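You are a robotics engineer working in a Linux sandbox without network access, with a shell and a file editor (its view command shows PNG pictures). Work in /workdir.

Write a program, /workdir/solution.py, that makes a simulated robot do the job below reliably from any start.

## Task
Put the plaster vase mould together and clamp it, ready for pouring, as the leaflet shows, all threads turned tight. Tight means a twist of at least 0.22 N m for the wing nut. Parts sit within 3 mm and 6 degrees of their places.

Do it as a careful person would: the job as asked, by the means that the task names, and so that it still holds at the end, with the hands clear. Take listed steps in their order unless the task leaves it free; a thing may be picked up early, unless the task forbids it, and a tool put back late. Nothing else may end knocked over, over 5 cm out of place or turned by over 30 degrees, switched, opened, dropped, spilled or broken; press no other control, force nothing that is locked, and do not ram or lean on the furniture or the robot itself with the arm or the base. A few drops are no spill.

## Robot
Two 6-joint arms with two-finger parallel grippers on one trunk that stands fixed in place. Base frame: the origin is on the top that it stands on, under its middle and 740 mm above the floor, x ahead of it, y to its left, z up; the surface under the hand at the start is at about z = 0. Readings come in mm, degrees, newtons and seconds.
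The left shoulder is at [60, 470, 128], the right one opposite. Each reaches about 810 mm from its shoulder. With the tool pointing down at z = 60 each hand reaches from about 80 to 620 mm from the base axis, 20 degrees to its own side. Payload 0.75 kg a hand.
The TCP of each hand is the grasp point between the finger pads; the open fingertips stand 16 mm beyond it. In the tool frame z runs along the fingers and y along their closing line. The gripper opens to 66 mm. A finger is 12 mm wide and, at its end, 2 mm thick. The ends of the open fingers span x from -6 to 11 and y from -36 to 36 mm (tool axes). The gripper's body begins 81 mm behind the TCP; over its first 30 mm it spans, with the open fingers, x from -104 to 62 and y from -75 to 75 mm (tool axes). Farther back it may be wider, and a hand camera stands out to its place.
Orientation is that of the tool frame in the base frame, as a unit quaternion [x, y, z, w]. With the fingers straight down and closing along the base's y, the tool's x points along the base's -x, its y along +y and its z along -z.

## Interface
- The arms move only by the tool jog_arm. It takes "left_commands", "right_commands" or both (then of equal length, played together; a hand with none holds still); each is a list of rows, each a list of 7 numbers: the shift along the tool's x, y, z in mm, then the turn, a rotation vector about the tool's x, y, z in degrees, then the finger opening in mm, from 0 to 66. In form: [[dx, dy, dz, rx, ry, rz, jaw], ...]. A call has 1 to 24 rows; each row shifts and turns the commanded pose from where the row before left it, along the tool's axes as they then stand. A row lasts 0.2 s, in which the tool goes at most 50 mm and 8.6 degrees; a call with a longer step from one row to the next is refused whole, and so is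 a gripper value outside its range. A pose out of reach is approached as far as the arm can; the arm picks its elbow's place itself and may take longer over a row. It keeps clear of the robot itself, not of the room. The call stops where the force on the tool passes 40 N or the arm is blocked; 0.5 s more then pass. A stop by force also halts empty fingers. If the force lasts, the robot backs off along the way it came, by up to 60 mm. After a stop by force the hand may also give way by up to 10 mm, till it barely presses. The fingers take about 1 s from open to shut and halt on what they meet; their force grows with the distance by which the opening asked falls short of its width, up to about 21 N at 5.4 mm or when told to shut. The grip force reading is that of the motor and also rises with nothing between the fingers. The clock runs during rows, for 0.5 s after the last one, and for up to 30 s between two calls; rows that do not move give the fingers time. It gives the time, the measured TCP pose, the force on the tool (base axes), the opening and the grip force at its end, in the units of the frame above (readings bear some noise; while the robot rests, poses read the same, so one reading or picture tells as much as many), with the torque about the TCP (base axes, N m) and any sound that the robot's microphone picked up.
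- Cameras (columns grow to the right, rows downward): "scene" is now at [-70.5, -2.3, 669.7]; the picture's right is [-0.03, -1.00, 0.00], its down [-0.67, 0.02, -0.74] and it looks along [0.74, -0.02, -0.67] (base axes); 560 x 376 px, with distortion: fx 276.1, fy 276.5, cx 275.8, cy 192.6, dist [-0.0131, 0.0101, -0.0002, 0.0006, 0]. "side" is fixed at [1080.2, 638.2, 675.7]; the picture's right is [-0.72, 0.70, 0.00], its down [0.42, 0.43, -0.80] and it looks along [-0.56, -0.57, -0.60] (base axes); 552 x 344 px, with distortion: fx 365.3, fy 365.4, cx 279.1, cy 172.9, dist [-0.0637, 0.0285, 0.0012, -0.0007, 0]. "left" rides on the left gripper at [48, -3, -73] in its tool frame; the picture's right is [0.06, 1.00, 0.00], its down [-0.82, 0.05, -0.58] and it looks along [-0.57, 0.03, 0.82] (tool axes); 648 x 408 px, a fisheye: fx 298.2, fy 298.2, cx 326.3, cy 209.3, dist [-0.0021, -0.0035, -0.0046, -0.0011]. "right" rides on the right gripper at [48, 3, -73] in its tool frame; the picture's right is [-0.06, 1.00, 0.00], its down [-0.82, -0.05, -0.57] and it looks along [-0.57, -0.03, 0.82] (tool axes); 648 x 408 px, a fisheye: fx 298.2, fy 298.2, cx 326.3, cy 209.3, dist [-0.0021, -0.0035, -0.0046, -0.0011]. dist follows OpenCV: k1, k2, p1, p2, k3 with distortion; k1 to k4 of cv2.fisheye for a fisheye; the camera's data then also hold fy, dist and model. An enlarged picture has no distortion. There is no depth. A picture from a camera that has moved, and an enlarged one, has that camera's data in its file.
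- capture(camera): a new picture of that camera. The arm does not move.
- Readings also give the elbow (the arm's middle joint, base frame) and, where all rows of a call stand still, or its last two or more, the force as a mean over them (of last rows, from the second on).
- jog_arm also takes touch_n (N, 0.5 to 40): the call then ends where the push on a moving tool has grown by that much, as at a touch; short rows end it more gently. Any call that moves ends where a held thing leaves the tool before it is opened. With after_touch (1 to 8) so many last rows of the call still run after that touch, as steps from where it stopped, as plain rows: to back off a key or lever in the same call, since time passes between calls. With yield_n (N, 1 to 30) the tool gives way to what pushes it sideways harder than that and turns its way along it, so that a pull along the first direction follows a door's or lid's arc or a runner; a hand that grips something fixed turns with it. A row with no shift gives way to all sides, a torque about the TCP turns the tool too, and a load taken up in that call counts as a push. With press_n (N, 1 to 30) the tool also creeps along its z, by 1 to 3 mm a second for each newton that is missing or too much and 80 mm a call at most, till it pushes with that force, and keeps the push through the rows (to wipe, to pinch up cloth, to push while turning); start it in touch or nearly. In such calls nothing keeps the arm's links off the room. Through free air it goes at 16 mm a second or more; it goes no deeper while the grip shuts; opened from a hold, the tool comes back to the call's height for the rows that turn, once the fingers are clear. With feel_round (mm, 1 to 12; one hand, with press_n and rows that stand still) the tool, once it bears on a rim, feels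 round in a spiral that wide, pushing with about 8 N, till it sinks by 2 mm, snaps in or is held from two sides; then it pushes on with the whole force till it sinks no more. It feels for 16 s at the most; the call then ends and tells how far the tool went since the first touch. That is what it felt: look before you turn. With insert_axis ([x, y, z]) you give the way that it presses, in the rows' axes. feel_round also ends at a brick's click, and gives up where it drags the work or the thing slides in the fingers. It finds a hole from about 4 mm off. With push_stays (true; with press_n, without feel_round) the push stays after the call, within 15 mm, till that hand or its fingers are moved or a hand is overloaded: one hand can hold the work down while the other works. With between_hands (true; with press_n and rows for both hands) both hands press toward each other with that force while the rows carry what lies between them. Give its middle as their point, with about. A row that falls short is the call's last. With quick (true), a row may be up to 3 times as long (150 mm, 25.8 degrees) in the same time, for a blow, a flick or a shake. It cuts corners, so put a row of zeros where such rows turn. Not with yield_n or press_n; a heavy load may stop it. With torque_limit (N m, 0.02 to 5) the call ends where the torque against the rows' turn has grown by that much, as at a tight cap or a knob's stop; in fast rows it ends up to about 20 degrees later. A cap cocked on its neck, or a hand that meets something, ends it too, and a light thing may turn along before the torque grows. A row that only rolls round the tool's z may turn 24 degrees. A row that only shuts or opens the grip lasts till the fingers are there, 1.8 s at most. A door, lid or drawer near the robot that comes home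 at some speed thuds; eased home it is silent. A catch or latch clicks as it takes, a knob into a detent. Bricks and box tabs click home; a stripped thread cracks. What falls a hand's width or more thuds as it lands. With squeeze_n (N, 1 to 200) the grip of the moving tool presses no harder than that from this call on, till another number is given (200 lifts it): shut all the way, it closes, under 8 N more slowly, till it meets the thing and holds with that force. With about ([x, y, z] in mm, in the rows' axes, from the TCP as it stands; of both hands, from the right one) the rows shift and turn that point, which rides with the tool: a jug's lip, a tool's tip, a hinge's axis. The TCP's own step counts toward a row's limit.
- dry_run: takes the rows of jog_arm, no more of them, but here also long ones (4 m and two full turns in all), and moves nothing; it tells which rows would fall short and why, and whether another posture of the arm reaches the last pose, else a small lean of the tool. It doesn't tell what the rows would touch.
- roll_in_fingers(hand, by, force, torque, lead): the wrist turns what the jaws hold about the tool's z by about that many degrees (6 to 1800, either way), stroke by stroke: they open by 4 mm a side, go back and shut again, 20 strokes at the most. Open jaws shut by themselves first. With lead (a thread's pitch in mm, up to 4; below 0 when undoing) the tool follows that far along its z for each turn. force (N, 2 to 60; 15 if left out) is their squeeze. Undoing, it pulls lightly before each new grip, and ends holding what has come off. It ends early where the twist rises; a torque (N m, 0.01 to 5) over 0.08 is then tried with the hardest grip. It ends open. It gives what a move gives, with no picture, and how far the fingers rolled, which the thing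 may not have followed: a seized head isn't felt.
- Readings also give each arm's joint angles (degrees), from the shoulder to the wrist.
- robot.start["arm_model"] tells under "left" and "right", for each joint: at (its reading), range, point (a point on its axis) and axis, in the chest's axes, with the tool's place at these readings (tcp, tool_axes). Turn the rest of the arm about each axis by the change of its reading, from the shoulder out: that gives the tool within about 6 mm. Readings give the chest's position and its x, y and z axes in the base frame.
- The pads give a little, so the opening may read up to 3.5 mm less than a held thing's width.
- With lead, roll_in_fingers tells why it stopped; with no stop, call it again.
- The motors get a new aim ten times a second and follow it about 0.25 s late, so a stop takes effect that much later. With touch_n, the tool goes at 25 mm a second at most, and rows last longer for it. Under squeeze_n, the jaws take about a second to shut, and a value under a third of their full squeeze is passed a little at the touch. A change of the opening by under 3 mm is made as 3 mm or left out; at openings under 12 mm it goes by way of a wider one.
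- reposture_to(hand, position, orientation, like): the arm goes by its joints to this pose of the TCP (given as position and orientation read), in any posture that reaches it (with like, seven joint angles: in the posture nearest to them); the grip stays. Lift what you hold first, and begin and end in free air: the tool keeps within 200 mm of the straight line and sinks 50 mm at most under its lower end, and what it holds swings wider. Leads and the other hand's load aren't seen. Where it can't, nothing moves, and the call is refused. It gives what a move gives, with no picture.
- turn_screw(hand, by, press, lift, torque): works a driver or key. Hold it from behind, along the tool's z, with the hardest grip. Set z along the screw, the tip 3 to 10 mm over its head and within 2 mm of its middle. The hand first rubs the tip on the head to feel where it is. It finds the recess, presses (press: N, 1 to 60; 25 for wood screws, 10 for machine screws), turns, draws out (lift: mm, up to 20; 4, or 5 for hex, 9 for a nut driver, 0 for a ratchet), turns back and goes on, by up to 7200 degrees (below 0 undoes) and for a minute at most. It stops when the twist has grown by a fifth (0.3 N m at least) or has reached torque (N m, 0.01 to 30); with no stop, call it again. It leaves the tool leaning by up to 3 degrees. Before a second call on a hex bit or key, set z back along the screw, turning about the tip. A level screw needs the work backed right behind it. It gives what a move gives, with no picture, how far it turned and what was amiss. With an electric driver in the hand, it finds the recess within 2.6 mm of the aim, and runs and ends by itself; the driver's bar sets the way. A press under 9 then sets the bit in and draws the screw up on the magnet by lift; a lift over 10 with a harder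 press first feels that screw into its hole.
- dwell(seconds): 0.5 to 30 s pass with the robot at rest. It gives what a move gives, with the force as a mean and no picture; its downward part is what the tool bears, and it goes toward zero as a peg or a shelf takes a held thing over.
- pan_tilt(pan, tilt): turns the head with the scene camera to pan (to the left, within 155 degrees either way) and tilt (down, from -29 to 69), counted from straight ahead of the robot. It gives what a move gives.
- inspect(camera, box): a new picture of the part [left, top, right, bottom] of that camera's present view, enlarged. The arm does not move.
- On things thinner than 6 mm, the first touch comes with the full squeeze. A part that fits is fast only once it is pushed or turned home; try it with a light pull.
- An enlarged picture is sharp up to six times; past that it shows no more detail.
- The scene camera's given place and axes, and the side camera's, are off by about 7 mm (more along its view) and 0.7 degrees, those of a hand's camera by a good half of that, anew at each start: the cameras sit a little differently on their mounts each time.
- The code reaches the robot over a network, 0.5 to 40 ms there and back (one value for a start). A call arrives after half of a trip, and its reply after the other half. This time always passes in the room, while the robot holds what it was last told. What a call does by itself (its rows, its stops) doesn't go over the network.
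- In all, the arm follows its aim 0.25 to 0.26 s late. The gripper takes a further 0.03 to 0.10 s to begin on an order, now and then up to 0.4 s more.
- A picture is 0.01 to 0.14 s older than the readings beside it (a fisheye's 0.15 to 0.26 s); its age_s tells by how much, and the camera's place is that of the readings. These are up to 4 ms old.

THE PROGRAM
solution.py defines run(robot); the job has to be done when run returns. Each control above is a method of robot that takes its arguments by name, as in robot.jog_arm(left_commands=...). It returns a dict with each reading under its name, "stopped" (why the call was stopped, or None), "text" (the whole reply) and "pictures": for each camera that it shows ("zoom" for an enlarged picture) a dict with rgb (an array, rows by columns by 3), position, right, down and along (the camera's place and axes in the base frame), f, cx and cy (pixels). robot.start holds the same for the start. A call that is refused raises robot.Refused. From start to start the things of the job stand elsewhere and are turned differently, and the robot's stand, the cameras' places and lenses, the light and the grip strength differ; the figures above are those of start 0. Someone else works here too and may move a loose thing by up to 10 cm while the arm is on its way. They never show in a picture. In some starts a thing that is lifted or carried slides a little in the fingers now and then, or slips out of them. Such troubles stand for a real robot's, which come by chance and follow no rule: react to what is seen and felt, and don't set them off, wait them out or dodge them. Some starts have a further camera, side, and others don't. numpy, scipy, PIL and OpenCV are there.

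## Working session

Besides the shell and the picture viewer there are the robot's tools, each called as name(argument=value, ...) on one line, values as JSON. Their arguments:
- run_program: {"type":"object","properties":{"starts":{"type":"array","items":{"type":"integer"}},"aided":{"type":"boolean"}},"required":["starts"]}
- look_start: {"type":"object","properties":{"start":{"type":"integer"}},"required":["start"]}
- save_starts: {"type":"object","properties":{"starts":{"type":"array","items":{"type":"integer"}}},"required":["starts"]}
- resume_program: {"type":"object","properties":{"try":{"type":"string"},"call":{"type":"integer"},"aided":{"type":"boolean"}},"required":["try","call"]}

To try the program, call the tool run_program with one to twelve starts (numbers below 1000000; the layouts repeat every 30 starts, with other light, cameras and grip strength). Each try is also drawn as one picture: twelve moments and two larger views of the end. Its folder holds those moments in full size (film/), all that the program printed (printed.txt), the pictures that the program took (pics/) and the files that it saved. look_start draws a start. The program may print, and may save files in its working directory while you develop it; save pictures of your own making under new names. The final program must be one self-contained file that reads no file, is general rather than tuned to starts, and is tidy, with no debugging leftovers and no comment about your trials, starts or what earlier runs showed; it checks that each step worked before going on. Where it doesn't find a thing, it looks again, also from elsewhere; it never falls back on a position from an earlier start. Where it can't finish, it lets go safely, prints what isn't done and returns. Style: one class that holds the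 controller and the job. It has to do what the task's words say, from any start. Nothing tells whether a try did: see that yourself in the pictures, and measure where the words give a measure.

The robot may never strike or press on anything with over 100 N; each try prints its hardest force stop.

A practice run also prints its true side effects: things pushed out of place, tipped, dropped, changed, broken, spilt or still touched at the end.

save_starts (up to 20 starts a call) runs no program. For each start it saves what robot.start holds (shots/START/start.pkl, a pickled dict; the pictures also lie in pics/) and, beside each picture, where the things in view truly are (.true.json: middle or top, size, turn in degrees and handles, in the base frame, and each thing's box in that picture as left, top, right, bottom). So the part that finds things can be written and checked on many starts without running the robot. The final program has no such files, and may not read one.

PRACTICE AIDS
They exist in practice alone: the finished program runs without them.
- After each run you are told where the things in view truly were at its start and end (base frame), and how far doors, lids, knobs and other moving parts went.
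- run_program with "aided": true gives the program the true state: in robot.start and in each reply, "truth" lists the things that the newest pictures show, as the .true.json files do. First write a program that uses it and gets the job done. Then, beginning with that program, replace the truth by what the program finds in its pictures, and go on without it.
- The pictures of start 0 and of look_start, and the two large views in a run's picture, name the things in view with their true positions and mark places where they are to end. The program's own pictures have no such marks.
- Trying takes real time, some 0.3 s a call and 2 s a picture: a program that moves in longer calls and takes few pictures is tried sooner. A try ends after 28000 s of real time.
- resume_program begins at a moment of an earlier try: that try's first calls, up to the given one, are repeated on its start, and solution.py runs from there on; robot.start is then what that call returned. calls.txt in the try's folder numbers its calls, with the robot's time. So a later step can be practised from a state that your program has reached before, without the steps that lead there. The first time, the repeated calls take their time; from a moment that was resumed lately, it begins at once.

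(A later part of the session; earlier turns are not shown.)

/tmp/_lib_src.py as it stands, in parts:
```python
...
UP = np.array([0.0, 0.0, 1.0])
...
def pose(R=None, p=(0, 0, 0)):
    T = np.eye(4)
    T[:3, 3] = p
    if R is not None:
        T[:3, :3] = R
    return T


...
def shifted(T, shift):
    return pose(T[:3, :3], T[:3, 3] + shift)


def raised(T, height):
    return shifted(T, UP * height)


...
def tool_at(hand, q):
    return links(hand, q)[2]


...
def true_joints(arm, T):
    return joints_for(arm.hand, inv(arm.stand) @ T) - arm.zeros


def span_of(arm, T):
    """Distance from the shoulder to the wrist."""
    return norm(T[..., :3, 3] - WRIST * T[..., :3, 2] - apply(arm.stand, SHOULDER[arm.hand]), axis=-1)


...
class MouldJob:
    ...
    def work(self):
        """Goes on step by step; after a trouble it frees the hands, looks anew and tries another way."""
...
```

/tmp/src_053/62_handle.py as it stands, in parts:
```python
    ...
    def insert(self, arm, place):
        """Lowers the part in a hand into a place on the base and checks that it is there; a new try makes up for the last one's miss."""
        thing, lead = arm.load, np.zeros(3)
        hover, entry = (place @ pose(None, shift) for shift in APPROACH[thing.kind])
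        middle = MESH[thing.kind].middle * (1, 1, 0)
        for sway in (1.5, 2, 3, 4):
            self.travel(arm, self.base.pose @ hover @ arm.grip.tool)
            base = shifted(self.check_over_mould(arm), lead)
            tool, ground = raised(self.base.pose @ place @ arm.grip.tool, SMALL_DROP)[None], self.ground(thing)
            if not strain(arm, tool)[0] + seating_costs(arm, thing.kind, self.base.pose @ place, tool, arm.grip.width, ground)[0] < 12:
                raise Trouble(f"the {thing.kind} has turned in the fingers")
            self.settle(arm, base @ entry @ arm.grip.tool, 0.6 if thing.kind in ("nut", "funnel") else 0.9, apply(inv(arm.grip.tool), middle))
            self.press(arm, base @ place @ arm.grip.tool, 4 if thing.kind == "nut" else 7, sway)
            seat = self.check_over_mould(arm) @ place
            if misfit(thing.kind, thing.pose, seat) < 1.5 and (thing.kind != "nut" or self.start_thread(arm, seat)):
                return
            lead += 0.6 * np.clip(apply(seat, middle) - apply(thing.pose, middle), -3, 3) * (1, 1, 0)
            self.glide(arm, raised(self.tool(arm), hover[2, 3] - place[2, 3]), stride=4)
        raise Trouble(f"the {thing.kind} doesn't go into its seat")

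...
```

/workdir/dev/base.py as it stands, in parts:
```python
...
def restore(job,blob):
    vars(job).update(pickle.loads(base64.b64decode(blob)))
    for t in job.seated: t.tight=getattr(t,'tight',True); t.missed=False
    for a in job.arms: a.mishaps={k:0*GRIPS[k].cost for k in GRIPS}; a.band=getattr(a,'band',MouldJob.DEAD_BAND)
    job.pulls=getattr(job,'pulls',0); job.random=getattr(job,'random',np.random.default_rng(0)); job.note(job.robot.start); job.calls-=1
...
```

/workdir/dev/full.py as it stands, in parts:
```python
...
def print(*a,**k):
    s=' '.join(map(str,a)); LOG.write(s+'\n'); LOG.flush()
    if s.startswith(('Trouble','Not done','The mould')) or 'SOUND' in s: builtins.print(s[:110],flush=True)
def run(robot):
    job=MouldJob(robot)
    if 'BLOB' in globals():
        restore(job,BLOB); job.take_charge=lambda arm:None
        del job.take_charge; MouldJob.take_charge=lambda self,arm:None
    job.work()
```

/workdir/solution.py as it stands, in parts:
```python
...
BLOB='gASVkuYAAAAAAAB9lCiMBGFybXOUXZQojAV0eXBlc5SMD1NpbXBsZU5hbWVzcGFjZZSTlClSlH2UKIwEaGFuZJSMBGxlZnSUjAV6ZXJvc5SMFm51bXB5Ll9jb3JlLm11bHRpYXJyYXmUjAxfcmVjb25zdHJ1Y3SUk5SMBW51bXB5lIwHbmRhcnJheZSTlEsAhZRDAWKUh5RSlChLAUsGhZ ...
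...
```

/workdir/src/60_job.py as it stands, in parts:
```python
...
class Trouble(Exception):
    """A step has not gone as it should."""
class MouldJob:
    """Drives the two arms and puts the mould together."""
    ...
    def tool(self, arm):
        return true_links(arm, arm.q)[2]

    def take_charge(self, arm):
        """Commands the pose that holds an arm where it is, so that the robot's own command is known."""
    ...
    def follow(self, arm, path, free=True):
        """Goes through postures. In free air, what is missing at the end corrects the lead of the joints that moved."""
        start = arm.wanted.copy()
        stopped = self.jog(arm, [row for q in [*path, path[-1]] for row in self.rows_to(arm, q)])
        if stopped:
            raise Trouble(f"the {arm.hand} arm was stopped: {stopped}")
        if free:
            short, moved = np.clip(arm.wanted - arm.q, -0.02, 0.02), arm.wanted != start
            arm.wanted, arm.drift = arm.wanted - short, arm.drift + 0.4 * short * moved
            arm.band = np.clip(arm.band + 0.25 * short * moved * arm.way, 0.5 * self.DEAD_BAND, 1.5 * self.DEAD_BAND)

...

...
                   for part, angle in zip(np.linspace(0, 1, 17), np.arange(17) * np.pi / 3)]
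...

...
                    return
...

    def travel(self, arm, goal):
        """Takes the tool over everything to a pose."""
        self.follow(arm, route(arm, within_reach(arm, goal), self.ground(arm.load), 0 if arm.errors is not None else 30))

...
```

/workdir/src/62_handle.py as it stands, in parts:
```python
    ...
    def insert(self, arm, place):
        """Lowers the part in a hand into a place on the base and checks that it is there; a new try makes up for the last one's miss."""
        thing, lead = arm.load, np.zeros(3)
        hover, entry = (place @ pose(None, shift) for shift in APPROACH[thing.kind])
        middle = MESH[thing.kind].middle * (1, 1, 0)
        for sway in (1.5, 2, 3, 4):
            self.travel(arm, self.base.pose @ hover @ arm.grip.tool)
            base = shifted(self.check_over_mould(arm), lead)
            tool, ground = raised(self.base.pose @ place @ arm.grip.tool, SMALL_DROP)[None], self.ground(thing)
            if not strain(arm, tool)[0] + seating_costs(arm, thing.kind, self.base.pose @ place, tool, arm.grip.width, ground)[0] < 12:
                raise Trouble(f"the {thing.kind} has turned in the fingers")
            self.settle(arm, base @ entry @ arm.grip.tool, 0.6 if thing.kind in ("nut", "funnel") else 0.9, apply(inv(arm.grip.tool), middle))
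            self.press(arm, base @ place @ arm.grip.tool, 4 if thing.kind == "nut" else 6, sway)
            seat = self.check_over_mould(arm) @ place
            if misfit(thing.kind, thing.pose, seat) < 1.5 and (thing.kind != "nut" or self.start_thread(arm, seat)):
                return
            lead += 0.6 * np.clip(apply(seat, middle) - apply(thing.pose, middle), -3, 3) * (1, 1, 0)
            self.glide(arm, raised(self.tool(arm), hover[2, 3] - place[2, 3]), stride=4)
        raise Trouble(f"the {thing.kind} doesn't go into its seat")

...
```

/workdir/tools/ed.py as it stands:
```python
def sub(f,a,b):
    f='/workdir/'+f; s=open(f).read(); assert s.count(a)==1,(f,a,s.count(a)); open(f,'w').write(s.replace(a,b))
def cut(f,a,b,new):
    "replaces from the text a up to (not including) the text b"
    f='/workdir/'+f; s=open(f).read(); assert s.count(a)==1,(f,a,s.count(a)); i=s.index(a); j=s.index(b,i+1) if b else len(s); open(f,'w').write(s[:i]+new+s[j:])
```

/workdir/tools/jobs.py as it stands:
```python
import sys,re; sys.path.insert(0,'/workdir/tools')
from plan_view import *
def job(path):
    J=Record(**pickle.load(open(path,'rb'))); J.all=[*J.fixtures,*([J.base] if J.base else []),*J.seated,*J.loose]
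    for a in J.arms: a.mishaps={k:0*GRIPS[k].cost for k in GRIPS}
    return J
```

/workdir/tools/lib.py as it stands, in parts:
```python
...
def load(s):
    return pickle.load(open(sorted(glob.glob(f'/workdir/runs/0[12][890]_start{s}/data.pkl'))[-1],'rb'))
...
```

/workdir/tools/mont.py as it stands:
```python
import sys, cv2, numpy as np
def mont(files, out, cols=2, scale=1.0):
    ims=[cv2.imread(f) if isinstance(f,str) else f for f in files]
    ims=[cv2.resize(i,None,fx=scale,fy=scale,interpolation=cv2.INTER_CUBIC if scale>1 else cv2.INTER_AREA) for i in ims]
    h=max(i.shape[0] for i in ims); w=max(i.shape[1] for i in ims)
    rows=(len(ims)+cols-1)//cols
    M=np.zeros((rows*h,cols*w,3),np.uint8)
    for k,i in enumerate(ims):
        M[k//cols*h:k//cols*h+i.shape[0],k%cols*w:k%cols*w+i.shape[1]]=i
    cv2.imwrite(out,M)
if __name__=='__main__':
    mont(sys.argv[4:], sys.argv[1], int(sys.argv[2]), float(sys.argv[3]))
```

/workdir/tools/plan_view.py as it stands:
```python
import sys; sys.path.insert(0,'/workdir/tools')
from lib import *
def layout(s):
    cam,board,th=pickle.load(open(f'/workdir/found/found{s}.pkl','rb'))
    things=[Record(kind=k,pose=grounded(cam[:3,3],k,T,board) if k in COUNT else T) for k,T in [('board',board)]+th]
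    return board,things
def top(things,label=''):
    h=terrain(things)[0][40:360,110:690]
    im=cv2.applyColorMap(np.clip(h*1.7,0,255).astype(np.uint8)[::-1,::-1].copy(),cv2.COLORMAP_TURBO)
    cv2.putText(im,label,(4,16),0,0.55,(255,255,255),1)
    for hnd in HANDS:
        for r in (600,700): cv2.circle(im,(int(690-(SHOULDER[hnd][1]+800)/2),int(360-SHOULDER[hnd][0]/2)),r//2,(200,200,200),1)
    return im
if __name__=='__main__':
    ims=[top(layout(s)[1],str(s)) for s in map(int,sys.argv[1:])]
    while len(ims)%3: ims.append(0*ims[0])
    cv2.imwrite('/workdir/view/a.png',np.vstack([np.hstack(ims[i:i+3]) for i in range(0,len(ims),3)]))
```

```bash
cd /workdir && python3 - <<'E'
import sys; sys.path.insert(0,'tools')
from ed import *
cut('src/60_job.py','    def press','    def travel','''    def sway(self, arm, goal, depth, radius):
        """Leans on a pose and circles round it, so that a part finds its way."""
        circles = [(radius * np.sin(part * np.pi) * np.array([np.cos(angle), np.sin(angle), 0]) - UP * depth * min(0.4 + part, 1))
                   for part, angle in zip(np.linspace(0, 1, 17), np.arange(17) * np.pi / 3)]
        self.glide(arm, *[shifted(goal, shift) for shift in circles], stride=3, free=False)

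    def press(self, arm, goal, depth, radius):
        """Lowers the tool to a pose. It never aims far below where it has got to, lest a caught part snap down on the plaster."""
        height = lambda: self.tool(arm)[2, 3] - goal[2, 3]
        while (before := height()) > 3:
            stage = max(before - 8, -2)
            self.glide(arm, raised(goal, stage), stride=3, free=False)
            if height() > max(stage + 3, 3):
                self.sway(arm, raised(goal, stage + 4), 4, radius)
                if height() > max(before - 2, 3):
                    return
        self.sway(arm, goal, depth, radius)

''')
sub('src/62_handle.py','4 if thing.kind == "nut" else 7, sway)','4 if thing.kind == "nut" else 6, sway)')
E
cat >> dev/base.py <<'E'
_press=MouldJob.press
def press(self,arm,goal,depth,radius):
    H=[]; g=MouldJob.glide
    def glide(self,arm,*goals,**k):
        g(self,arm,*goals,**k); H.append(('~' if len(goals)>1 else '')+'%.0f>%.1f'%(goals[-1][2,3]-goal[2,3],self.tool(arm)[2,3]-goal[2,3]))
    h=self.tool(arm)[2,3]-goal[2,3]; MouldJob.glide=glide
    try: _press(self,arm,goal,depth,radius)
    finally: MouldJob.glide=g; print('   press %.1f'%h,*H)
MouldJob.press=press
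E
sh tools/mk.sh full runs/053_start47/cp_7.pkl
```

```text
(no output)
```

resume_program(try="053_start47", call=434)

```text
start 47: the program ran to its end; ended at 1588 s after 589 calls; force stops 2, the hardest at 51 N; side effects: none; picture: runs/055_start47/film.png
truly, at the start (base frame, mm): mould base middle [399.0, -100.0, 81.0], turned -86.0 degrees; plaster mould side middle [598.0, -416.0, 50.0], turned -54.0 degrees; plaster mould side middle [502.0, -352.0, 50.0], turned -129.0 degrees; plaster mould side middle [576.0, -73.0, 50.0], turned 65.0 degrees; plaster mould side middle [362.0, -308.0, 50.0], turned 34.0 degrees; mould hoop middle [586.0, 37.0, 20.0], turned -95.0 degrees; plaster mould collar middle [576.0, 286.0, 21.0], turned 147.0 degrees; wooden yoke middle [332.0, 200.0, 29.0], turned 90.0 degrees; slip funnel middle [410.0, 316.0, 39.0], turned 110.0 degrees; wing nut middle [475.0, 132.0, 21.0], turned -1.0 degrees; wing nut middle [386.0, 38.0, 21.0], turned 22.0 degrees; vase mould leaflet middle [172.0, -86.0, 133.0], turned 88.0 degrees; mould ware board middle [458.0, -70.0, 16.0], turned 90.0 degrees
truly, at the end (base frame, mm): mould base middle [385.0, -24.0, 81.0], turned -76.0 degrees; plaster mould side middle [353.0, -32.0, 78.0], turned -166.0 degrees; plaster mould side middle [394.0, -56.0, 78.0], turned -76.0 degrees; plaster mould side middle [377.0, 8.0, 78.0], turned 104.0 degrees; plaster mould side middle [417.0, -16.0, 78.0], turned 14.0 degrees; mould hoop middle [386.0, -25.0, 80.0], turned 105.0 degrees; plaster mould collar middle [385.0, -24.0, 119.0], turned 104.0 degrees; wooden yoke middle [385.0, -24.0, 133.0], turned -76.0 degrees; slip funnel middle [385.0, -24.0, 147.0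], turned -26.0 degrees; wing nut middle [404.0, -99.0, 149.0], turned 178.0 degrees; wing nut middle [366.0, 52.0, 149.0], turned 81.0 degrees; vase mould leaflet middle [144.0, -82.0, 133.0], turned 91.0 degrees; mould ware board middle [456.0, -65.0, 16.0], turned 90.0 degrees
Trouble: the nut isn't where it was.
Trouble: the left arm was stopped: stopped in row 6 (left hand): the force on the tool passed its limit at 51 
Trouble: the fingers have not closed on the thing.
Trouble: the funnel doesn't go into its seat.
The mould is together and clamped.
```

```bash
cd /workdir && grep -v "roll q\|torque grew" runs/055_start47/log.txt | cut -c1-170 | head -150
```

```text
CHECKPOINT 8 call 434
   v1 mould score 0.75 share 0.51 moved [-0.2 -0.2 -0.   0.  -0.   0.1]
[652] fit_part yoke
   plan yoke left cost 2.2 n1 lean 15/15 s0 w44 at [-35.   0.  19.] from [331. 200.] t0 r0 to [385. -29. 128.] t0 0.1s
   plan yoke left cost 2.2 n1 lean 15/15 s0 w44 at [-35.   0.  19.] from [331. 200.] t0 r0 to [385. -29. 128.] t0 0.1s
   v2 yoke score 0.92 share 0.86 moved [ 1.  -0.8 -0.7  0.2  0.3 -0.1]
   closed 43.0 22.6
   v3 yoke score 0.75 share 0.77 moved [ 0.  -0.8  1.6 -0.3  0.6 -0.2]
   plan yoke left cost 2.0 n1 lean 16/15 s0 w44 at [-35.   0.  18.] from [331. 199.] t1 r0 to [385. -29. 128.] t0 0.0s
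   v4 yoke score 0.87 share 0.76 moved [ 0.   0.   0.  -0.   0.1  0. ]
   v4 base score 0.92 share 0.03 moved [ 1.   0.2 -0.2  0.  -0.   0. ]
   settle 6 calls, left [-0.  -0.1 -2.2]
   press 25.9 18>18.2 10>10.4 2>1.7 ~-6>1.0
   v5 yoke score 0.85 share 0.68 moved [ 0.  -0.1  0.1 -0.1  0.  -0. ]
   v5 base score 0.71 share 0.09 moved [ 1.1  0.4  0.   0.1 -0.5 -0. ]
   misfit 0.53 [ 0.4  0.2  1.   0.  -0.3 -0. ]
   v6 base score 0.77 share 0.11 moved [ 1.  -0.8 -2.3  0.3 -0.2  0. ]
   v6 yoke score 0.90 share 0.74 moved [-0.2  0.2 -0.4 -0.2  0.2 -0.5]
   misfit 0.18 [-0.2 -0.1 -0.4 -0.2 -0.2 -0.5]
CHECKPOINT 9 call 479
   v7 mould score 0.78 share 0.48 moved [-0.1 -0.2 -0.   0.  -0.   0. ]
[711] fit_part nut
   plan nut left cost 2.0 n1 lean 0/0 s0 w17 at [ 1.  0. 18.] from [501. 289.] t0 r0 to [365.  47. 146.] t0 0.2s
   plan nut left cost 12.3 n2 lean 8/56 s0 w41 at [ 0. 11. 21.] from [473. 143.] t90 r0 to [456. 114.  16.] t27 1.4s
   plan nut left cost 2.0 n1 lean 0/0 s0 w17 at [ 1.  0. 18.] from [501. 289.] t0 r0 to [365.  47. 146.] t0 0.1s
   v8 nut score 0.81 share 0.93 moved [ 1.4 -2.5  1.8  0.4 -1.5 -1.1]
   closed 16.0 21.9
   v9 nut score 0.80 share 0.89 moved [ 0.  -0.2  0.5 -0.4 -0.4  0.4]
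   plan nut left cost 1.1 n1 lean 1/1 s0 w17 at [ 2. -0. 18.] from [501. 288.] t2 r1 to [365.  47. 146.] t0 0.0s
   v10 nut score 0.74 share 0.90 moved [-0.1 -0.3  0.2 -1.4  0.5  0.1]
   v10 base score 0.89 share 0.05 moved [ 0.3 -0.2 -0.5 -0.  -0.  -0.1]
   settle 7 calls, left [ 0.4 -0.4 -0.8]
   press 6.2 -2>0.6 ~-4>0.7
   v11 nut score 0.78 share 0.91 moved [-0.2  0.5 -0.2  0.1  0.6  0.9]
   v11 base score 0.91 share 0.04 moved [ 0.3 -0.3  0.  -0.   0.  -0.1]
   misfit 0.39 [-0.6  0.4  0.8 -0.1  0.4  0.8]
   v12 nut score 0.61 share 0.87 moved [ 0.1 -0.   0.2  0.   0.   3.3]
   v12 nut score 0.73 share 0.88 moved [-0.3  1.4 -0.6  5.7 -0.3  7.3]
   v12 base score 0.85 share 0.12 moved [ 0.9 -0.1 -0.2 -0.3  0.2 -0.1]
[775] tighten nut
   v13 base score 0.83 share 0.12 moved [ 0.8 -0.2  0.4  0.   0.2 -0.1]
   v13 nut score 0.83 share 0.91 moved [-0.2  0.5 -0.9 -0.2  0.4 -9.1]
   on rod, left 7.1
   v14 base score 0.82 share 0.21 moved [ 0.2  0.2 -0.6  0.1  0.1 -0.2]
   v14 nut score 0.79 share 0.91 moved [ -0.    1.   -2.    0.1   0.8 -36.6]
   on rod, left 5.1
   v15 base score 0.83 share 0.19 moved [ 0.7 -0.5 -0.1  0.1  0.3 -0.2]
   v15 nut score 0.80 share 0.91 moved [ 0.   0.8 -2.8  0.7 -0.6 86. ]
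   on rod, left 2.3
   v16 base score 0.87 share 0.28 moved [ 0.2  0.4 -0.3  0.3  0.  -0.2]
   v16 nut score 0.80 share 0.91 moved [ -0.2   0.8  -2.4   0.6   0.1 -57.4]
   on rod, left -0.1
CHECKPOINT 10 call 614
   v17 mould score 0.76 share 0.48 moved [-0.  -0.2 -0.   0.  -0.   0. ]
[938] fit_part nut
   plan nut left cost 18.8 n3 lean 8/56 s0 w41 at [ 0. 11. 21.] from [473. 143.] t90 r0 to [523. -21.  16.] t27 3.8s
   plan nut left cost 18.8 n3 lean 8/56 s0 w41 at [ 0. 11. 21.] from [473. 143.] t90 r0 to [523. -21.  16.] t27 3.7s
   v18 nut score 0.00 share 0.00 moved [  2.8  -0.4   0.    2.8  19.9 -14.8]
Trouble: the nut isn't where it was.
CHECKPOINT 11 call 634
   STOPPED stopped in row 6 (left hand): the force on the tool passed its limit at 51 N (the readings are from after the stop); the commanded pose is now the measured one
Trouble: the left arm was stopped: stopped in row 6 (left hand): the force on the tool passed its limit at 51 N (the readings are from after the stop); the commanded pose
   STOPPED stopped in row 3 (left hand): the force on the tool passed its limit at 46 N (the readings are from after the stop); the commanded pose is now the measured one
CHECKPOINT 12 call 638
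   v19 mould score 0.77 share 0.48 moved [ 0.  -0.2 -0.   0.  -0.   0. ]
   v19 nut score 0.52 share 0.85 moved [ -8.4   0.8   0.4  -6.    4.3 -39.3]
   v19 nut score 0.56 share 0.82 moved [  6.6  -4.8  -0.1  -4.5  -9.4 -79. ]
   new nu(471,142,-1/90)
[984] fit_part nut
   plan nut left cost 18.7 n3 lean 14/51 s0 w12 at [17.  9. 17.] from [471. 142.] t90 r16 to [586. -24.  16.] t27 9.4s
   plan nut left cost 18.7 n3 lean 14/51 s0 w12 at [17.  9. 17.] from [471. 142.] t90 r16 to [586. -24.  16.] t27 9.5s
   v20 nut score 0.79 share 0.85 moved [ 0.8 -0.3  0.6 -0.3 -2.1 -0.2]
   settle 8 calls, left [ 0.2 -0.5 -1.6]
   closed 0.0 16.3
Trouble: the fingers have not closed on the thing.
CHECKPOINT 13 call 669
   v21 mould score 0.77 share 0.48 moved [-0.  -0.2 -0.   0.  -0.   0. ]
[1041] fit_part nut
   plan nut left cost 20.6 n3 lean 18/18 s0 w11 at [ 3. 12.  6.] from [472. 142.] t89 r18 to [528.  50.  20.] t90 3.9s
   plan nut left cost 20.6 n3 lean 18/18 s0 w11 at [ 3. 12.  6.] from [472. 142.] t89 r18 to [528.  50.  20.] t90 3.8s
   v22 nut score 0.79 share 0.85 moved [-1.8  3.6  0.5 -4.4 35.  17.4]
   v23 nut score 0.82 share 0.75 moved [ 1.7 -0.3  1.5 -0.2  0.5 -0. ]
   closed 10.9 22.1
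   v24 nut score 0.85 share 0.72 moved [-0.7 -0.2 -0.4  0.2 -2.5  1. ]
   plan nut left cost 21.3 n3 lean 18/16 s0 w11 at [ 4. 12.  6.] from [471. 145.] t90 r-15 to [528.  50.  20.] t90 3.0s
[1075] set_down left  
   v25 nut score 0.86 share 0.68 moved [-0.5  0.1  0.   0.9  3.4 -0. ]
   plan nut right cost 12.8 n2 lean 59/13 s0 w12 at [20.  8. 21.] from [528.  50.] t90 r18 to [ 320. -426.   16.] t27 1.4s
   v26 nut score 0.80 share 0.91 moved [ 0.5 -2.7 -0.8 -0.5  1.4  2.4]
   closed 11.4 21.8
   v27 nut score 0.79 share 0.46 moved [-0.7  0.7  1.5  1.5 -0.8  1.1]
   plan nut right cost 8.1 n2 lean 58/13 s0 w12 at [20.  7. 21.] from [528.  49.] t91 r17 to [ 320. -426.   16.] t27 1.3s
[1123] set_down right  
   v28 nut score 0.83 share 0.45 moved [-0.1 -0.1 -0.  -0.5 -0.  -0.1]
   plan nut right cost 0.9 n1 lean 0/0 s0 w17 at [ 1.  0. 18.] from [ 319. -431.] t0 r0 to [ 404. -104.  146.] t0 0.2s
   v29 nut score 0.83 share 0.93 moved [ 1.4  5.3  2.4 -0.5  0.4 -4.1]
   closed 16.0 21.9
   v30 nut score 0.83 share 0.91 moved [ 0.3  0.2  0.4  1.2 -1.1 -1. ]
   plan nut right cost 0.0 n1 lean 1/2 s0 w17 at [ 2.  0. 18.] from [ 321. -425.] t1 r1 to [ 404. -104.  146.] t0 0.0s
   v31 nut score 0.81 share 0.91 moved [-0.1 -0.1 -0.3  0.1 -0.4 -0.8]
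   v31 base score 0.73 share 0.20 moved [ 0.8 -0.5 -0.2 -0.  -0.   0.1]
   settle 6 calls, left [-0.6  0.1  0.3]
   press 7.3 -1>0.5 ~-4>0.4
   v32 nut score 0.84 share 0.91 moved [-0.  -0.2  0.2 -1.9 -0.4 -0.7]
   v32 base score 0.78 share 0.20 moved [ 0.8 -0.4  0.  -0.4  0.1  0.1]
   misfit 0.41 [-0.6 -0.3  0.8  1.3 -0.1 -0.1]
   v33 nut score 0.83 share 0.91 moved [ 0.1  1.  -2.4  0.6 -0.7  4.4]
   v33 base score 0.98 share 0.05 moved [ 0.3  0.   0.   0.   0.  -0.1]
[1204] tighten nut
   v34 base score 0.94 share 0.05 moved [ 0.4  0.2  0.   0.   0.  -0. ]
   v34 nut score 0.84 share 0.93 moved [ -0.3   1.2   0.1  -0.3   0.1 -25.4]
   on rod, left 8.1
   v35 base score 0.85 share 0.05 moved [ 0.6 -0.4  0.1  0.   0.   0.1]
   v35 nut score 0.77 share 0.92 moved [ -0.6   1.1  -2.4  -0.7  -0.1 -19.5]
   on rod, left 5.7
   settle 6 calls, left [0.2 0.4 0.8]
   v36 base score 0.81 share 0.05 moved [ 0.3 -0.6  0.   0.   0.   0.1]
   v36 nut score 0.80 share 0.92 moved [ -0.5   0.7  -2.5  -0.1  -0.3 -83.2]
   on rod, left 3.2
   v37 base score 0.78 share 0.07 moved [ 0.2 -0.4  0.1 -0.1  0.1  0.1]
   v37 nut score 0.84 share 0.92 moved [ -0.7   1.3  -1.8  -0.4   0.5 -70.5]
   on rod, left 1.3
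CHECKPOINT 14 call 861
   v38 mould score 0.76 share 0.48 moved [-0.1  0.  -0.   0.  -0.   0. ]
[1359] fit_part funnel
   plan funnel left cost 2.1 n1 lean 29/30 s0 w54 at [ 6. -6. 55.] from [410. 315.] t1 r1 to [385. -29. 121.] t0 0.5s
   plan funnel left cost 2.1 n1 lean 29/30 s0 w54 at [ 6. -6. 55.] from [410. 315.] t1 r1 to [385. -29. 121.] t0 0.4s
   v39 funnel score 0.89 share 0.86 moved [ 0.2  0.4  0.7  1.   1.  -0. ]
   closed 53.0 21.3
   v40 funnel score 0.91 share 1.00 moved [ 0.3 -0.2  0.6 -0.  -0.  -0. ]
   plan funnel left cost 1.3 n1 lean 30/30 s0 w54 at [ 5. -6. 54.] from [408. 316.] t0 r0 to [385. -29. 121.] t0 0.2s
   v41 funnel score 0.82 share 1.00 moved [ 0.1  0.1 -0.   0.2 -0.2 -0.1]
   v41 base score 0.74 share 0.17 moved [ 0.3  0.3 -0.1  0.2 -0.1 -0. ]
   settle 8 calls, left [ 2.2 -0.5  4. ]
   press 26.0 18>26.1 ~18>24.0
   v42 funnel score 0.84 share 1.00 moved [-0. -0. -0. -0.  0.  0.]
   v42 base score 0.75 share 0.17 moved [ 0.2  0.4 -0.2  0.3 -0.1 -0.1]
   misfit 11.83 [ 0.4 -0.7 23.7  0.5  0.8  0.3]
   v43 funnel score 0.84 share 1.00 moved [ 0.  -0.  -0.  -0.   0.  -0.2]
   v43 base score 0.76 share 0.17 moved [ 0.1  0.4 -0.6  0.2 -0.1 -0.1]
   settle 8 calls, left [1.9 0.6 3. ]
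   press 24.9 17>24.4 ~17>23.6
   v44 funnel score 0.85 share 1.00 moved [-0.  -0.   0.  -0.   0.1 -0.2]
   v44 base score 0.75 share 0.17 moved [ 0.2  0.8  0.   0.2 -0.1 -0.1]
   misfit 11.81 [-1.8 -1.2 23.6  0.3  0.8 -0. ]
   v45 funnel score 0.80 share 1.00 moved [-0.  -0.  -0.  -0.   0.   0.3]
   v45 base score 0.74 share 0.17 moved [ 0.2  0.5 -0.4  0.2 -0.1 -0.1]
   settle 8 calls, left [0.6 0.2 3.4]
   press 25.4 17>24.3 ~17>23.2 15>23.4 ~15>22.1
   v46 funnel score 0.82 share 1.00 moved [-0.  -0.   0.  -0.   0.  -0.5]
```

```bash
cd /workdir && grep -v "roll q\|torque grew" runs/055_start47/log.txt | cut -c1-170 | sed -n '156,200p' | grep -v " v[0-9]* base"; sed -n '/^61[0-9] /,/^640 /p' runs/055_start47/calls.txt | tr '\n' ';'; python3 tools/mont.py view/a.png 3 0.65 runs/055_start47/v018.jpg runs/055_start47/v04[12].jpg; ls runs/055_start47/film; cat > /tmp/b.py <<'E'
import sys,re; sys.path.insert(0,'tools')
from jobs import *
J=job('runs/055_start47/cp_11.pkl')
for n in (16,18,41,42):
    d=pickle.load(open(f'runs/055_start47/v{n:03d}.pkl','rb'))
    print(n,np.degrees(true_joints(J.arms[0],d['tool'])),span_of(J.arms[0],d['tool']),d['tool'][:3,3])
a=J.arms[0]; print(np.degrees(a.q),np.degrees(a.wanted),a.angles,np.degrees(a.drift))
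E
python3 /tmp/b.py
```

```text
   press 24.2 16>23.9 ~16>22.2 14>21.2 ~14>20.3
   v48 funnel score 0.78 share 1.00 moved [-0.  -0.1 -0.1 -0.1  0.  -0.5]
   misfit 10.48 [-2.6  0.5 21.   0.   1.1 -0.7]
Trouble: the funnel doesn't go into its seat.
CHECKPOINT 15 call 963
   v49 mould score 0.75 share 0.48 moved [-0.  -0.1 -0.   0.  -0.   0. ]
   new fu(405,310,-2/5)
[1513] fit_part funnel
   plan funnel left cost 1.9 n1 lean 25/30 s0 w54 at [ 2. -8. 55.] from [405. 310.] t5 r1 to [385. -29. 121.] t0 0.5s
   plan funnel left cost 1.9 n1 lean 25/30 s0 w54 at [ 2. -8. 55.] from [405. 310.] t5 r1 to [385. -29. 121.] t0 0.5s
   v50 funnel score 0.87 share 0.82 moved [-0.4 -0.3  0.9  0.1  0.7 -2.4]
   closed 53.0 21.5
   v51 funnel score 0.89 share 1.00 moved [-0.8 -0.1  0.3  0.   1.1 -0.1]
   plan funnel left cost 1.3 n1 lean 25/30 s0 w54 at [ 2. -8. 55.] from [403. 312.] t5 r-1 to [385. -29. 121.] t0 0.1s
   v52 funnel score 0.89 share 1.00 moved [-0.4 -0.   0.  -0.   0.4 -0.2]
   settle 8 calls, left [-0.1  0.3 -0.7]
   press 21.3 13>15.1 7>10.3 ~7>7.4 -1>1.9 ~-6>0.2
   v53 funnel score 0.91 share 0.92 moved [-0.2 -0.6 -0.2 -0.7  0.3 -0. ]
   misfit 0.50 [ 0.2  1.2  0.   1.  -0.7  0.1]
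   v54 funnel score 0.92 share 0.74 moved [ 0.2 -0.6 -0.2  0.1  0.1 -0.4]
   misfit 0.27 [ 0.3  0.6 -0.2 -0.1  0.  -0.4]
CHECKPOINT 16 call 1012
   v55 mould score 0.75 share 0.47 moved [ 0. -0. -0.  0. -0.  0.]
The mould is together and clamped.
610 924.0 s jog_arm;611 925.4 s jog_arm;612 926.4 s dwell;613 926.4 s inspect;614 929.4 s jog_arm;615 934.8 s jog_arm;616 937.5 s jog_arm;617 937.5 s inspect;618 937.6 s inspect;619 937.6 s inspect;620 937.6 s inspect;621 937.6 s inspect;622 937.7 s inspect;623 937.7 s inspect;624 937.7 s inspect;625 946.9 s jog_arm;626 952.2 s jog_arm;627 955.6 s jog_arm;628 956.6 s dwell;629 956.6 s inspect;630 959.5 s jog_arm;631 960.4 s jog_arm;632 965.8 s jog_arm;633 971.1 s jog_arm;634 972.4 s jog_arm;635 974.3 s jog_arm;636 975.3 s jog_arm;637 976.2 s jog_arm;638 978.2 s jog_arm;639 983.6 s jog_arm;640 983.7 s inspect;00_0s.png
01_50s.png
02_113s.png
03_173s.png
04_245s.png
05_384s.png
06_534s.png
07_817s.png
08_956s.png
09_1119s.png
10_1381s.png
11_1588s.png
16 [-54.1   36.68  47.5    3.2   98.51  90.9 ] 576.5881453008916 [364.49  46.26 163.98]
18 [ -0.51  66.95  13.02   9.9  107.59  35.9 ] 605.8152702721536 [628.05 494.18  46.09]
41 [ -50.1    31.51   52.37  -16.79   74.56 -134.6 ] 568.167550587166 [383.91 -19.56 214.43]
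42 [ -49.82   32.34   53.82  -17.7    73.59 -134.8 ] 565.4664375907477 [384.74 -19.94 198.65]
[ 97.58   7.81 116.16   7.79  59.57  13.8 ] [44.15 31.89 70.55  7.79 82.28 17.54] [-97.6, 7.8, 0.0, 116.2, -7.8, 59.6, -13.8] [-0.9  -0.53  0.48  0.54 -1.08  1.05]
```

View /workdir/view/a.png

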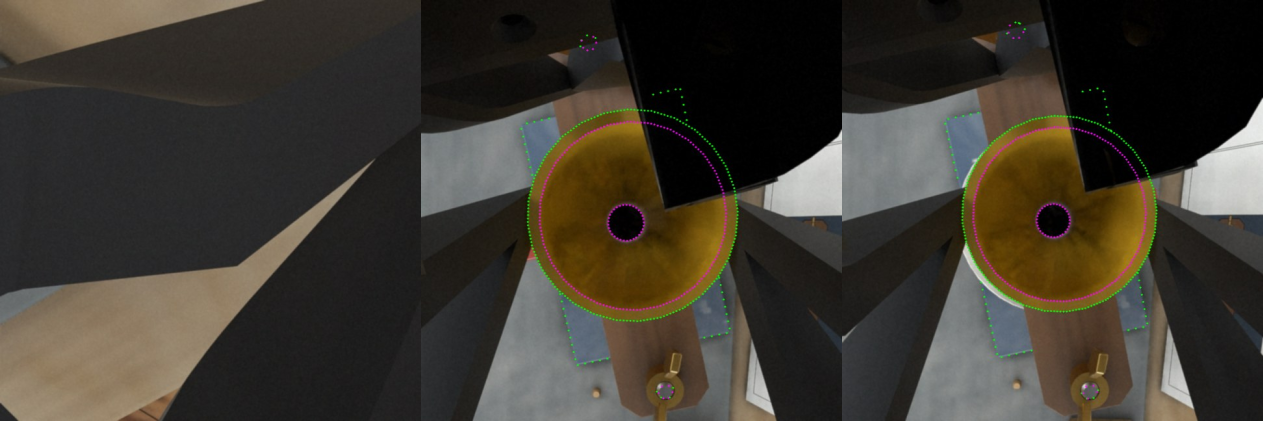

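```bash
cd /workdir && python3 - <<'E'
import sys; sys.path.insert(0,'tools')
from ed import *
cut('dev/full.py',"        restore(job,BLOB); job.take_charge","    job.work()","        restore(job,BLOB)\n")
sub('src/60_job.py','''        if free:
            short, moved''','''        if norm((tool_at(arm.hand, arm.q) - tool_at(arm.hand, arm.wanted))[:3, 3]) > 50:
            self.take_charge(arm)
            raise Trouble(f"the {arm.hand} arm hasn't got to where it was sent")
        if free:
            short, moved''')
E
tail -5 dev/full.py; cat > dev/t20.py <<'E'
def run(robot):
    job=MouldJob(robot); restore(job,BLOB); arm=job.arms[0]; arm.jaw=0.
    T=job.tool(arm); print('tool',T[:3,3],'force',robot.start['left_wrist_force'])
    job.take_charge(arm); print('tool',job.tool(arm)[:3,3])
    for z in (4,8,12,16):
        job.glide(arm,raised(T,-z),stride=3,free=False); print(z,job.tool(arm)[:3,3]-T[:3,3],job.reply['left_wrist_force'])
    job.press(arm,raised(T,-27.3),6,1.5); print(job.tool(arm)[:3,3]-T[:3,3],job.reply['left_wrist_force'])
E
sh tools/mk.sh t20 runs/053_start47/cp_7.pkl
```

```text
def run(robot):
    job=MouldJob(robot)
    if 'BLOB' in globals():
        restore(job,BLOB)
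    job.work()
```

resume_program(try="053_start47", call=465)

```text
start 47: the program ran to its end; ended at 698 s after 8 calls; force stops 0; side effects: mould collar is still touched; mould yoke is still touched; picture: runs/056_start47/film.png
truly, at the start (base frame, mm): mould base middle [399.0, -100.0, 81.0], turned -86.0 degrees; plaster mould side middle [598.0, -416.0, 50.0], turned -54.0 degrees; plaster mould side middle [502.0, -352.0, 50.0], turned -129.0 degrees; plaster mould side middle [576.0, -73.0, 50.0], turned 65.0 degrees; plaster mould side middle [362.0, -308.0, 50.0], turned 34.0 degrees; mould hoop middle [586.0, 37.0, 20.0], turned -95.0 degrees; plaster mould collar middle [576.0, 286.0, 21.0], turned 147.0 degrees; wooden yoke middle [332.0, 200.0, 29.0], turned 90.0 degrees; slip funnel middle [410.0, 316.0, 39.0], turned 110.0 degrees; wing nut middle [475.0, 132.0, 21.0], turned -1.0 degrees; wing nut middle [386.0, 38.0, 21.0], turned 22.0 degrees; vase mould leaflet middle [172.0, -86.0, 133.0], turned 88.0 degrees; mould ware board middle [458.0, -70.0, 16.0], turned 90.0 degrees
truly, at the end (base frame, mm): mould base middle [385.0, -24.0, 81.0], turned -76.0 degrees; plaster mould side middle [353.0, -32.0, 78.0], turned -166.0 degrees; plaster mould side middle [393.0, -57.0, 78.0], turned -76.0 degrees; plaster mould side middle [376.0, 8.0, 78.0], turned 104.0 degrees; plaster mould side middle [417.0, -16.0, 78.0], turned 14.0 degrees; mould hoop middle [386.0, -24.0, 80.0], turned 105.0 degrees; plaster mould collar middle [385.0, -24.0, 119.0], turned 104.0 degrees; wooden yoke middle [385.0, -24.0, 134.0], turned -75.0 degrees; slip funnel middle [409.0, 320.0, 39.0], turned 109.0 degrees; wing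 nut middle [471.0, 137.0, 20.0], turned -1.0 degrees; wing nut middle [501.0, 292.0, 23.0], turned 59.0 degrees; mould ware board middle [456.0, -65.0, 16.0], turned 90.0 degrees; vase mould leaflet middle [172.0, -86.0, 133.0], turned 88.0 degrees
tool [376.    4.7 172.9] force [10.5, -12.3, 1.9]
tool [375.7   5.  173.2]
4 [ 0.1  0.6 -6.3] [10.5, -14.6, 2.2]
8 [-0.   0.4 -7.4] [5.5, -8.7, 1.0]
12 [-0.3  0.7 -9.5] [6.2, -9.5, 3.3]
16 [  0.2   0.4 -12.7] [6.3, -9.3, 2.9]
   press 14.6 7>9.3 1>1.0 ~-6>0.1
[ -0.   -0.1 -27.2] [-9.2, 11.0, 2.1]
```

```bash
cd /workdir && for s in 89 35 42 47 51; do echo "== $s"; grep -B4 -A2 "^Trouble" runs/053_start$s/log.txt | grep -v STOPPED | cut -c1-150 | head -18; done; grep -h "settle" runs/053_*/log.txt | awk '{n[$2]++} END {for(k in n) print k,n[k]}'; grep -h "settle 8" runs/053_*/log.txt
```

```text
== 89
   plan nut left cost 9.0 n2 lean 8/56 s0 w41 at [ 0. 11. 21.] from [395.  82.] t90 r0 to [389.  30.  16.] t27 1.3s
   v12 nut score 0.78 share 0.88 moved [-0.3 -0.1  0.9 -1.1 -0.3 -0.5]
   closed 29.2 0.0
Trouble: the left arm was stopped: stopped in row 2 (left hand): the held thing left the tool; the commanded pose is now the measured one.
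CHECKPOINT 1 call 78
   v13 mould score 0.79 share 0.95 moved [ 0.6 -0.1  0.  -0.  -0.1  0. ]
--
[1098] set_down left  
   v91 nut score 0.90 share 0.78 moved [-0.2  0.   0.   0.9 -0.2  1. ]
   plan nut right cost 1.2 n1 lean 0/0 s0 w17 at [ 1.  0. 18.] from [ 317. -241.] t0 r0 to [ 419. -107.  146.] t0 0.2s
   v92 nut score 0.05 share 0.92 moved [-12.4   0.8  -0.4   0.5   3.7 -29.9]
Trouble: the nut isn't where it was.
CHECKPOINT 10 call 754
   v93 mould score 0.75 share 0.49 moved [ 0.3 -0.5 -0.   0.  -0.   0. ]
== 35
   pull 1 [ 31.1 115.9   0. ] ('left', np.float64(1.7), 15)
   v14 base score 0.78 share 0.89 moved [ 0.3 -0.1 -0.   0.  -0.   0.2]
   closed 13.2 30.0
Trouble: the left arm was stopped: stopped in row 4 (left hand): the held thing left the tool; the commanded pose is now the measured one.
   new ba(419,5,115/0)
[177] draw_base
== 42
   plan side right cost 2.1 n1 lean 15/15 s0 w26 at [35. -1. 71.] from [ 272. -366.] t0 r0 to [390.  17.  40.] t0 0.1s
   v47 side score 0.69 share 0.77 moved [ 2.4  0.6  0.6 -0.  -0.2  1. ]
   closed 26.1 32.6
Trouble: the right arm was stopped: stopped in row 6 (right hand): the held thing left the tool; the commanded pose is now the measured one.
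CHECKPOINT 5 call 355
   v48 mould score 0.81 share 0.70 moved [-0.   0.3  0.1 -0.  -0.  -0.1]
== 47
   pull 1 [-20.7  77.3   0. ] ('right', np.float64(2.0), 15)
   v19 base score 0.77 share 0.68 moved [ 0.5 -0.2 -0.4  0.  -0.  -0. ]
   closed 13.3 22.4
Trouble: the right arm was stopped: stopped in row 5 (right hand): the held thing left the tool; the commanded pose is now the measured one.
   new ba(390,-48,102/0)
[249] draw_base
--
   v64 base score 0.96 share 0.03 moved [ 1.3  0.3 -0.2  0.  -0.   0.1]
   settle 3 calls, left [ 0.1  0.3 -0.7]
   SOUND crash, crash, thud
Trouble: the left arm was stopped: stopped in row 2 (left hand): the force on the tool passed its limit at 326 N (the readings are from after the stop
CHECKPOINT 8 call 468
   v65 mould score 0.22 share 0.51 moved [ 0.2  0.6  0.   0.  -0.  -0.4]
--
   v65 yoke score 0.60 share 1.00 moved [-15.6  11.3   2.   -1.8   1.7   5.3]
   new yo(308,564,-179/92)
[700] fit_part yoke
   plan yoke None 0.1s
== 51
   v15 nut score 0.15 share 0.62 moved [ 1.3 -1.5 -0.7 -0.7 -0.2  3.5]
   v15 nut score 0.23 share 0.61 moved [-2.8  2.1 -0.2 -0.2 -2.4  4.9]
   v15 nut score 0.27 share 0.52 moved [-1.7  0.2  0.7  1.4 -3.3  2.9]
   v15 nut score 0.36 share 0.67 moved [ 0.1  1.5  0.2 -0.  -1.5  7.9]
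Trouble: the nut isn't seen in the hand.
CHECKPOINT 1 call 87
   v16 mould score 0.79 share 0.97 moved [-0.  -0.   0.1  0.  -0.   0. ]
3 20
4 9
5 7
6 11
7 11
8 9
   settle 8 calls, left [0.4 1.6 2.3]
   settle 8 calls, left [-0.   0.3  1. ]
   settle 8 calls, left [-0.9 -1.4 -2.6]
   settle 8 calls, left [ 0.   0.1 -1.8]
   settle 8 calls, left [ 0.6 -0.2 -1.3]
   settle 8 calls, left [-0.3 -0.1  2.3]
   settle 8 calls, left [0.4 0.1 0.5]
   settle 8 calls, left [-0.2  0.7  1.8]
   settle 8 calls, left [-0.5  1.5 -0.2]
```

```bash
cd /workdir && grep -A8 "isn't where it was" runs/053_start89/log.txt | cut -c1-150; echo; grep -h -A4 "isn't where it was" runs/04[179]_*/log.txt | grep "Trouble\|new " | cut -c1-100; python3 tools/mont.py view/a.png 2 0.7 runs/053_start89/v09[12].jpg
```

```text
Trouble: the nut isn't where it was.
CHECKPOINT 10 call 754
   v93 mould score 0.75 share 0.49 moved [ 0.3 -0.5 -0.   0.  -0.   0. ]
   new nu(364,-317,27/0)
[1150] fit_part nut
   plan nut right cost 5.2 n1 lean 0/0 s0 w17 at [ 1.  0. 18.] from [ 364. -317.] t0 r0 to [ 419. -107.  146.] t0 0.1s
   plan nut right cost 5.2 n1 lean 0/0 s0 w17 at [ 1.  0. 18.] from [ 364. -317.] t0 r0 to [ 419. -107.  146.] t0 0.1s
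   v94 nut score 0.86 share 0.95 moved [-1.1  0.4  0.9 -0.3  0.2 -1.2]
   closed 15.8 33.4

Trouble: the side isn't where it was.
Trouble: the hoop isn't where it was.
   new ho(472,161,119/0)
Trouble: the mould isn't where it was.
Trouble: the mould isn't where it was.
Trouble: the mould isn't where it was.
```

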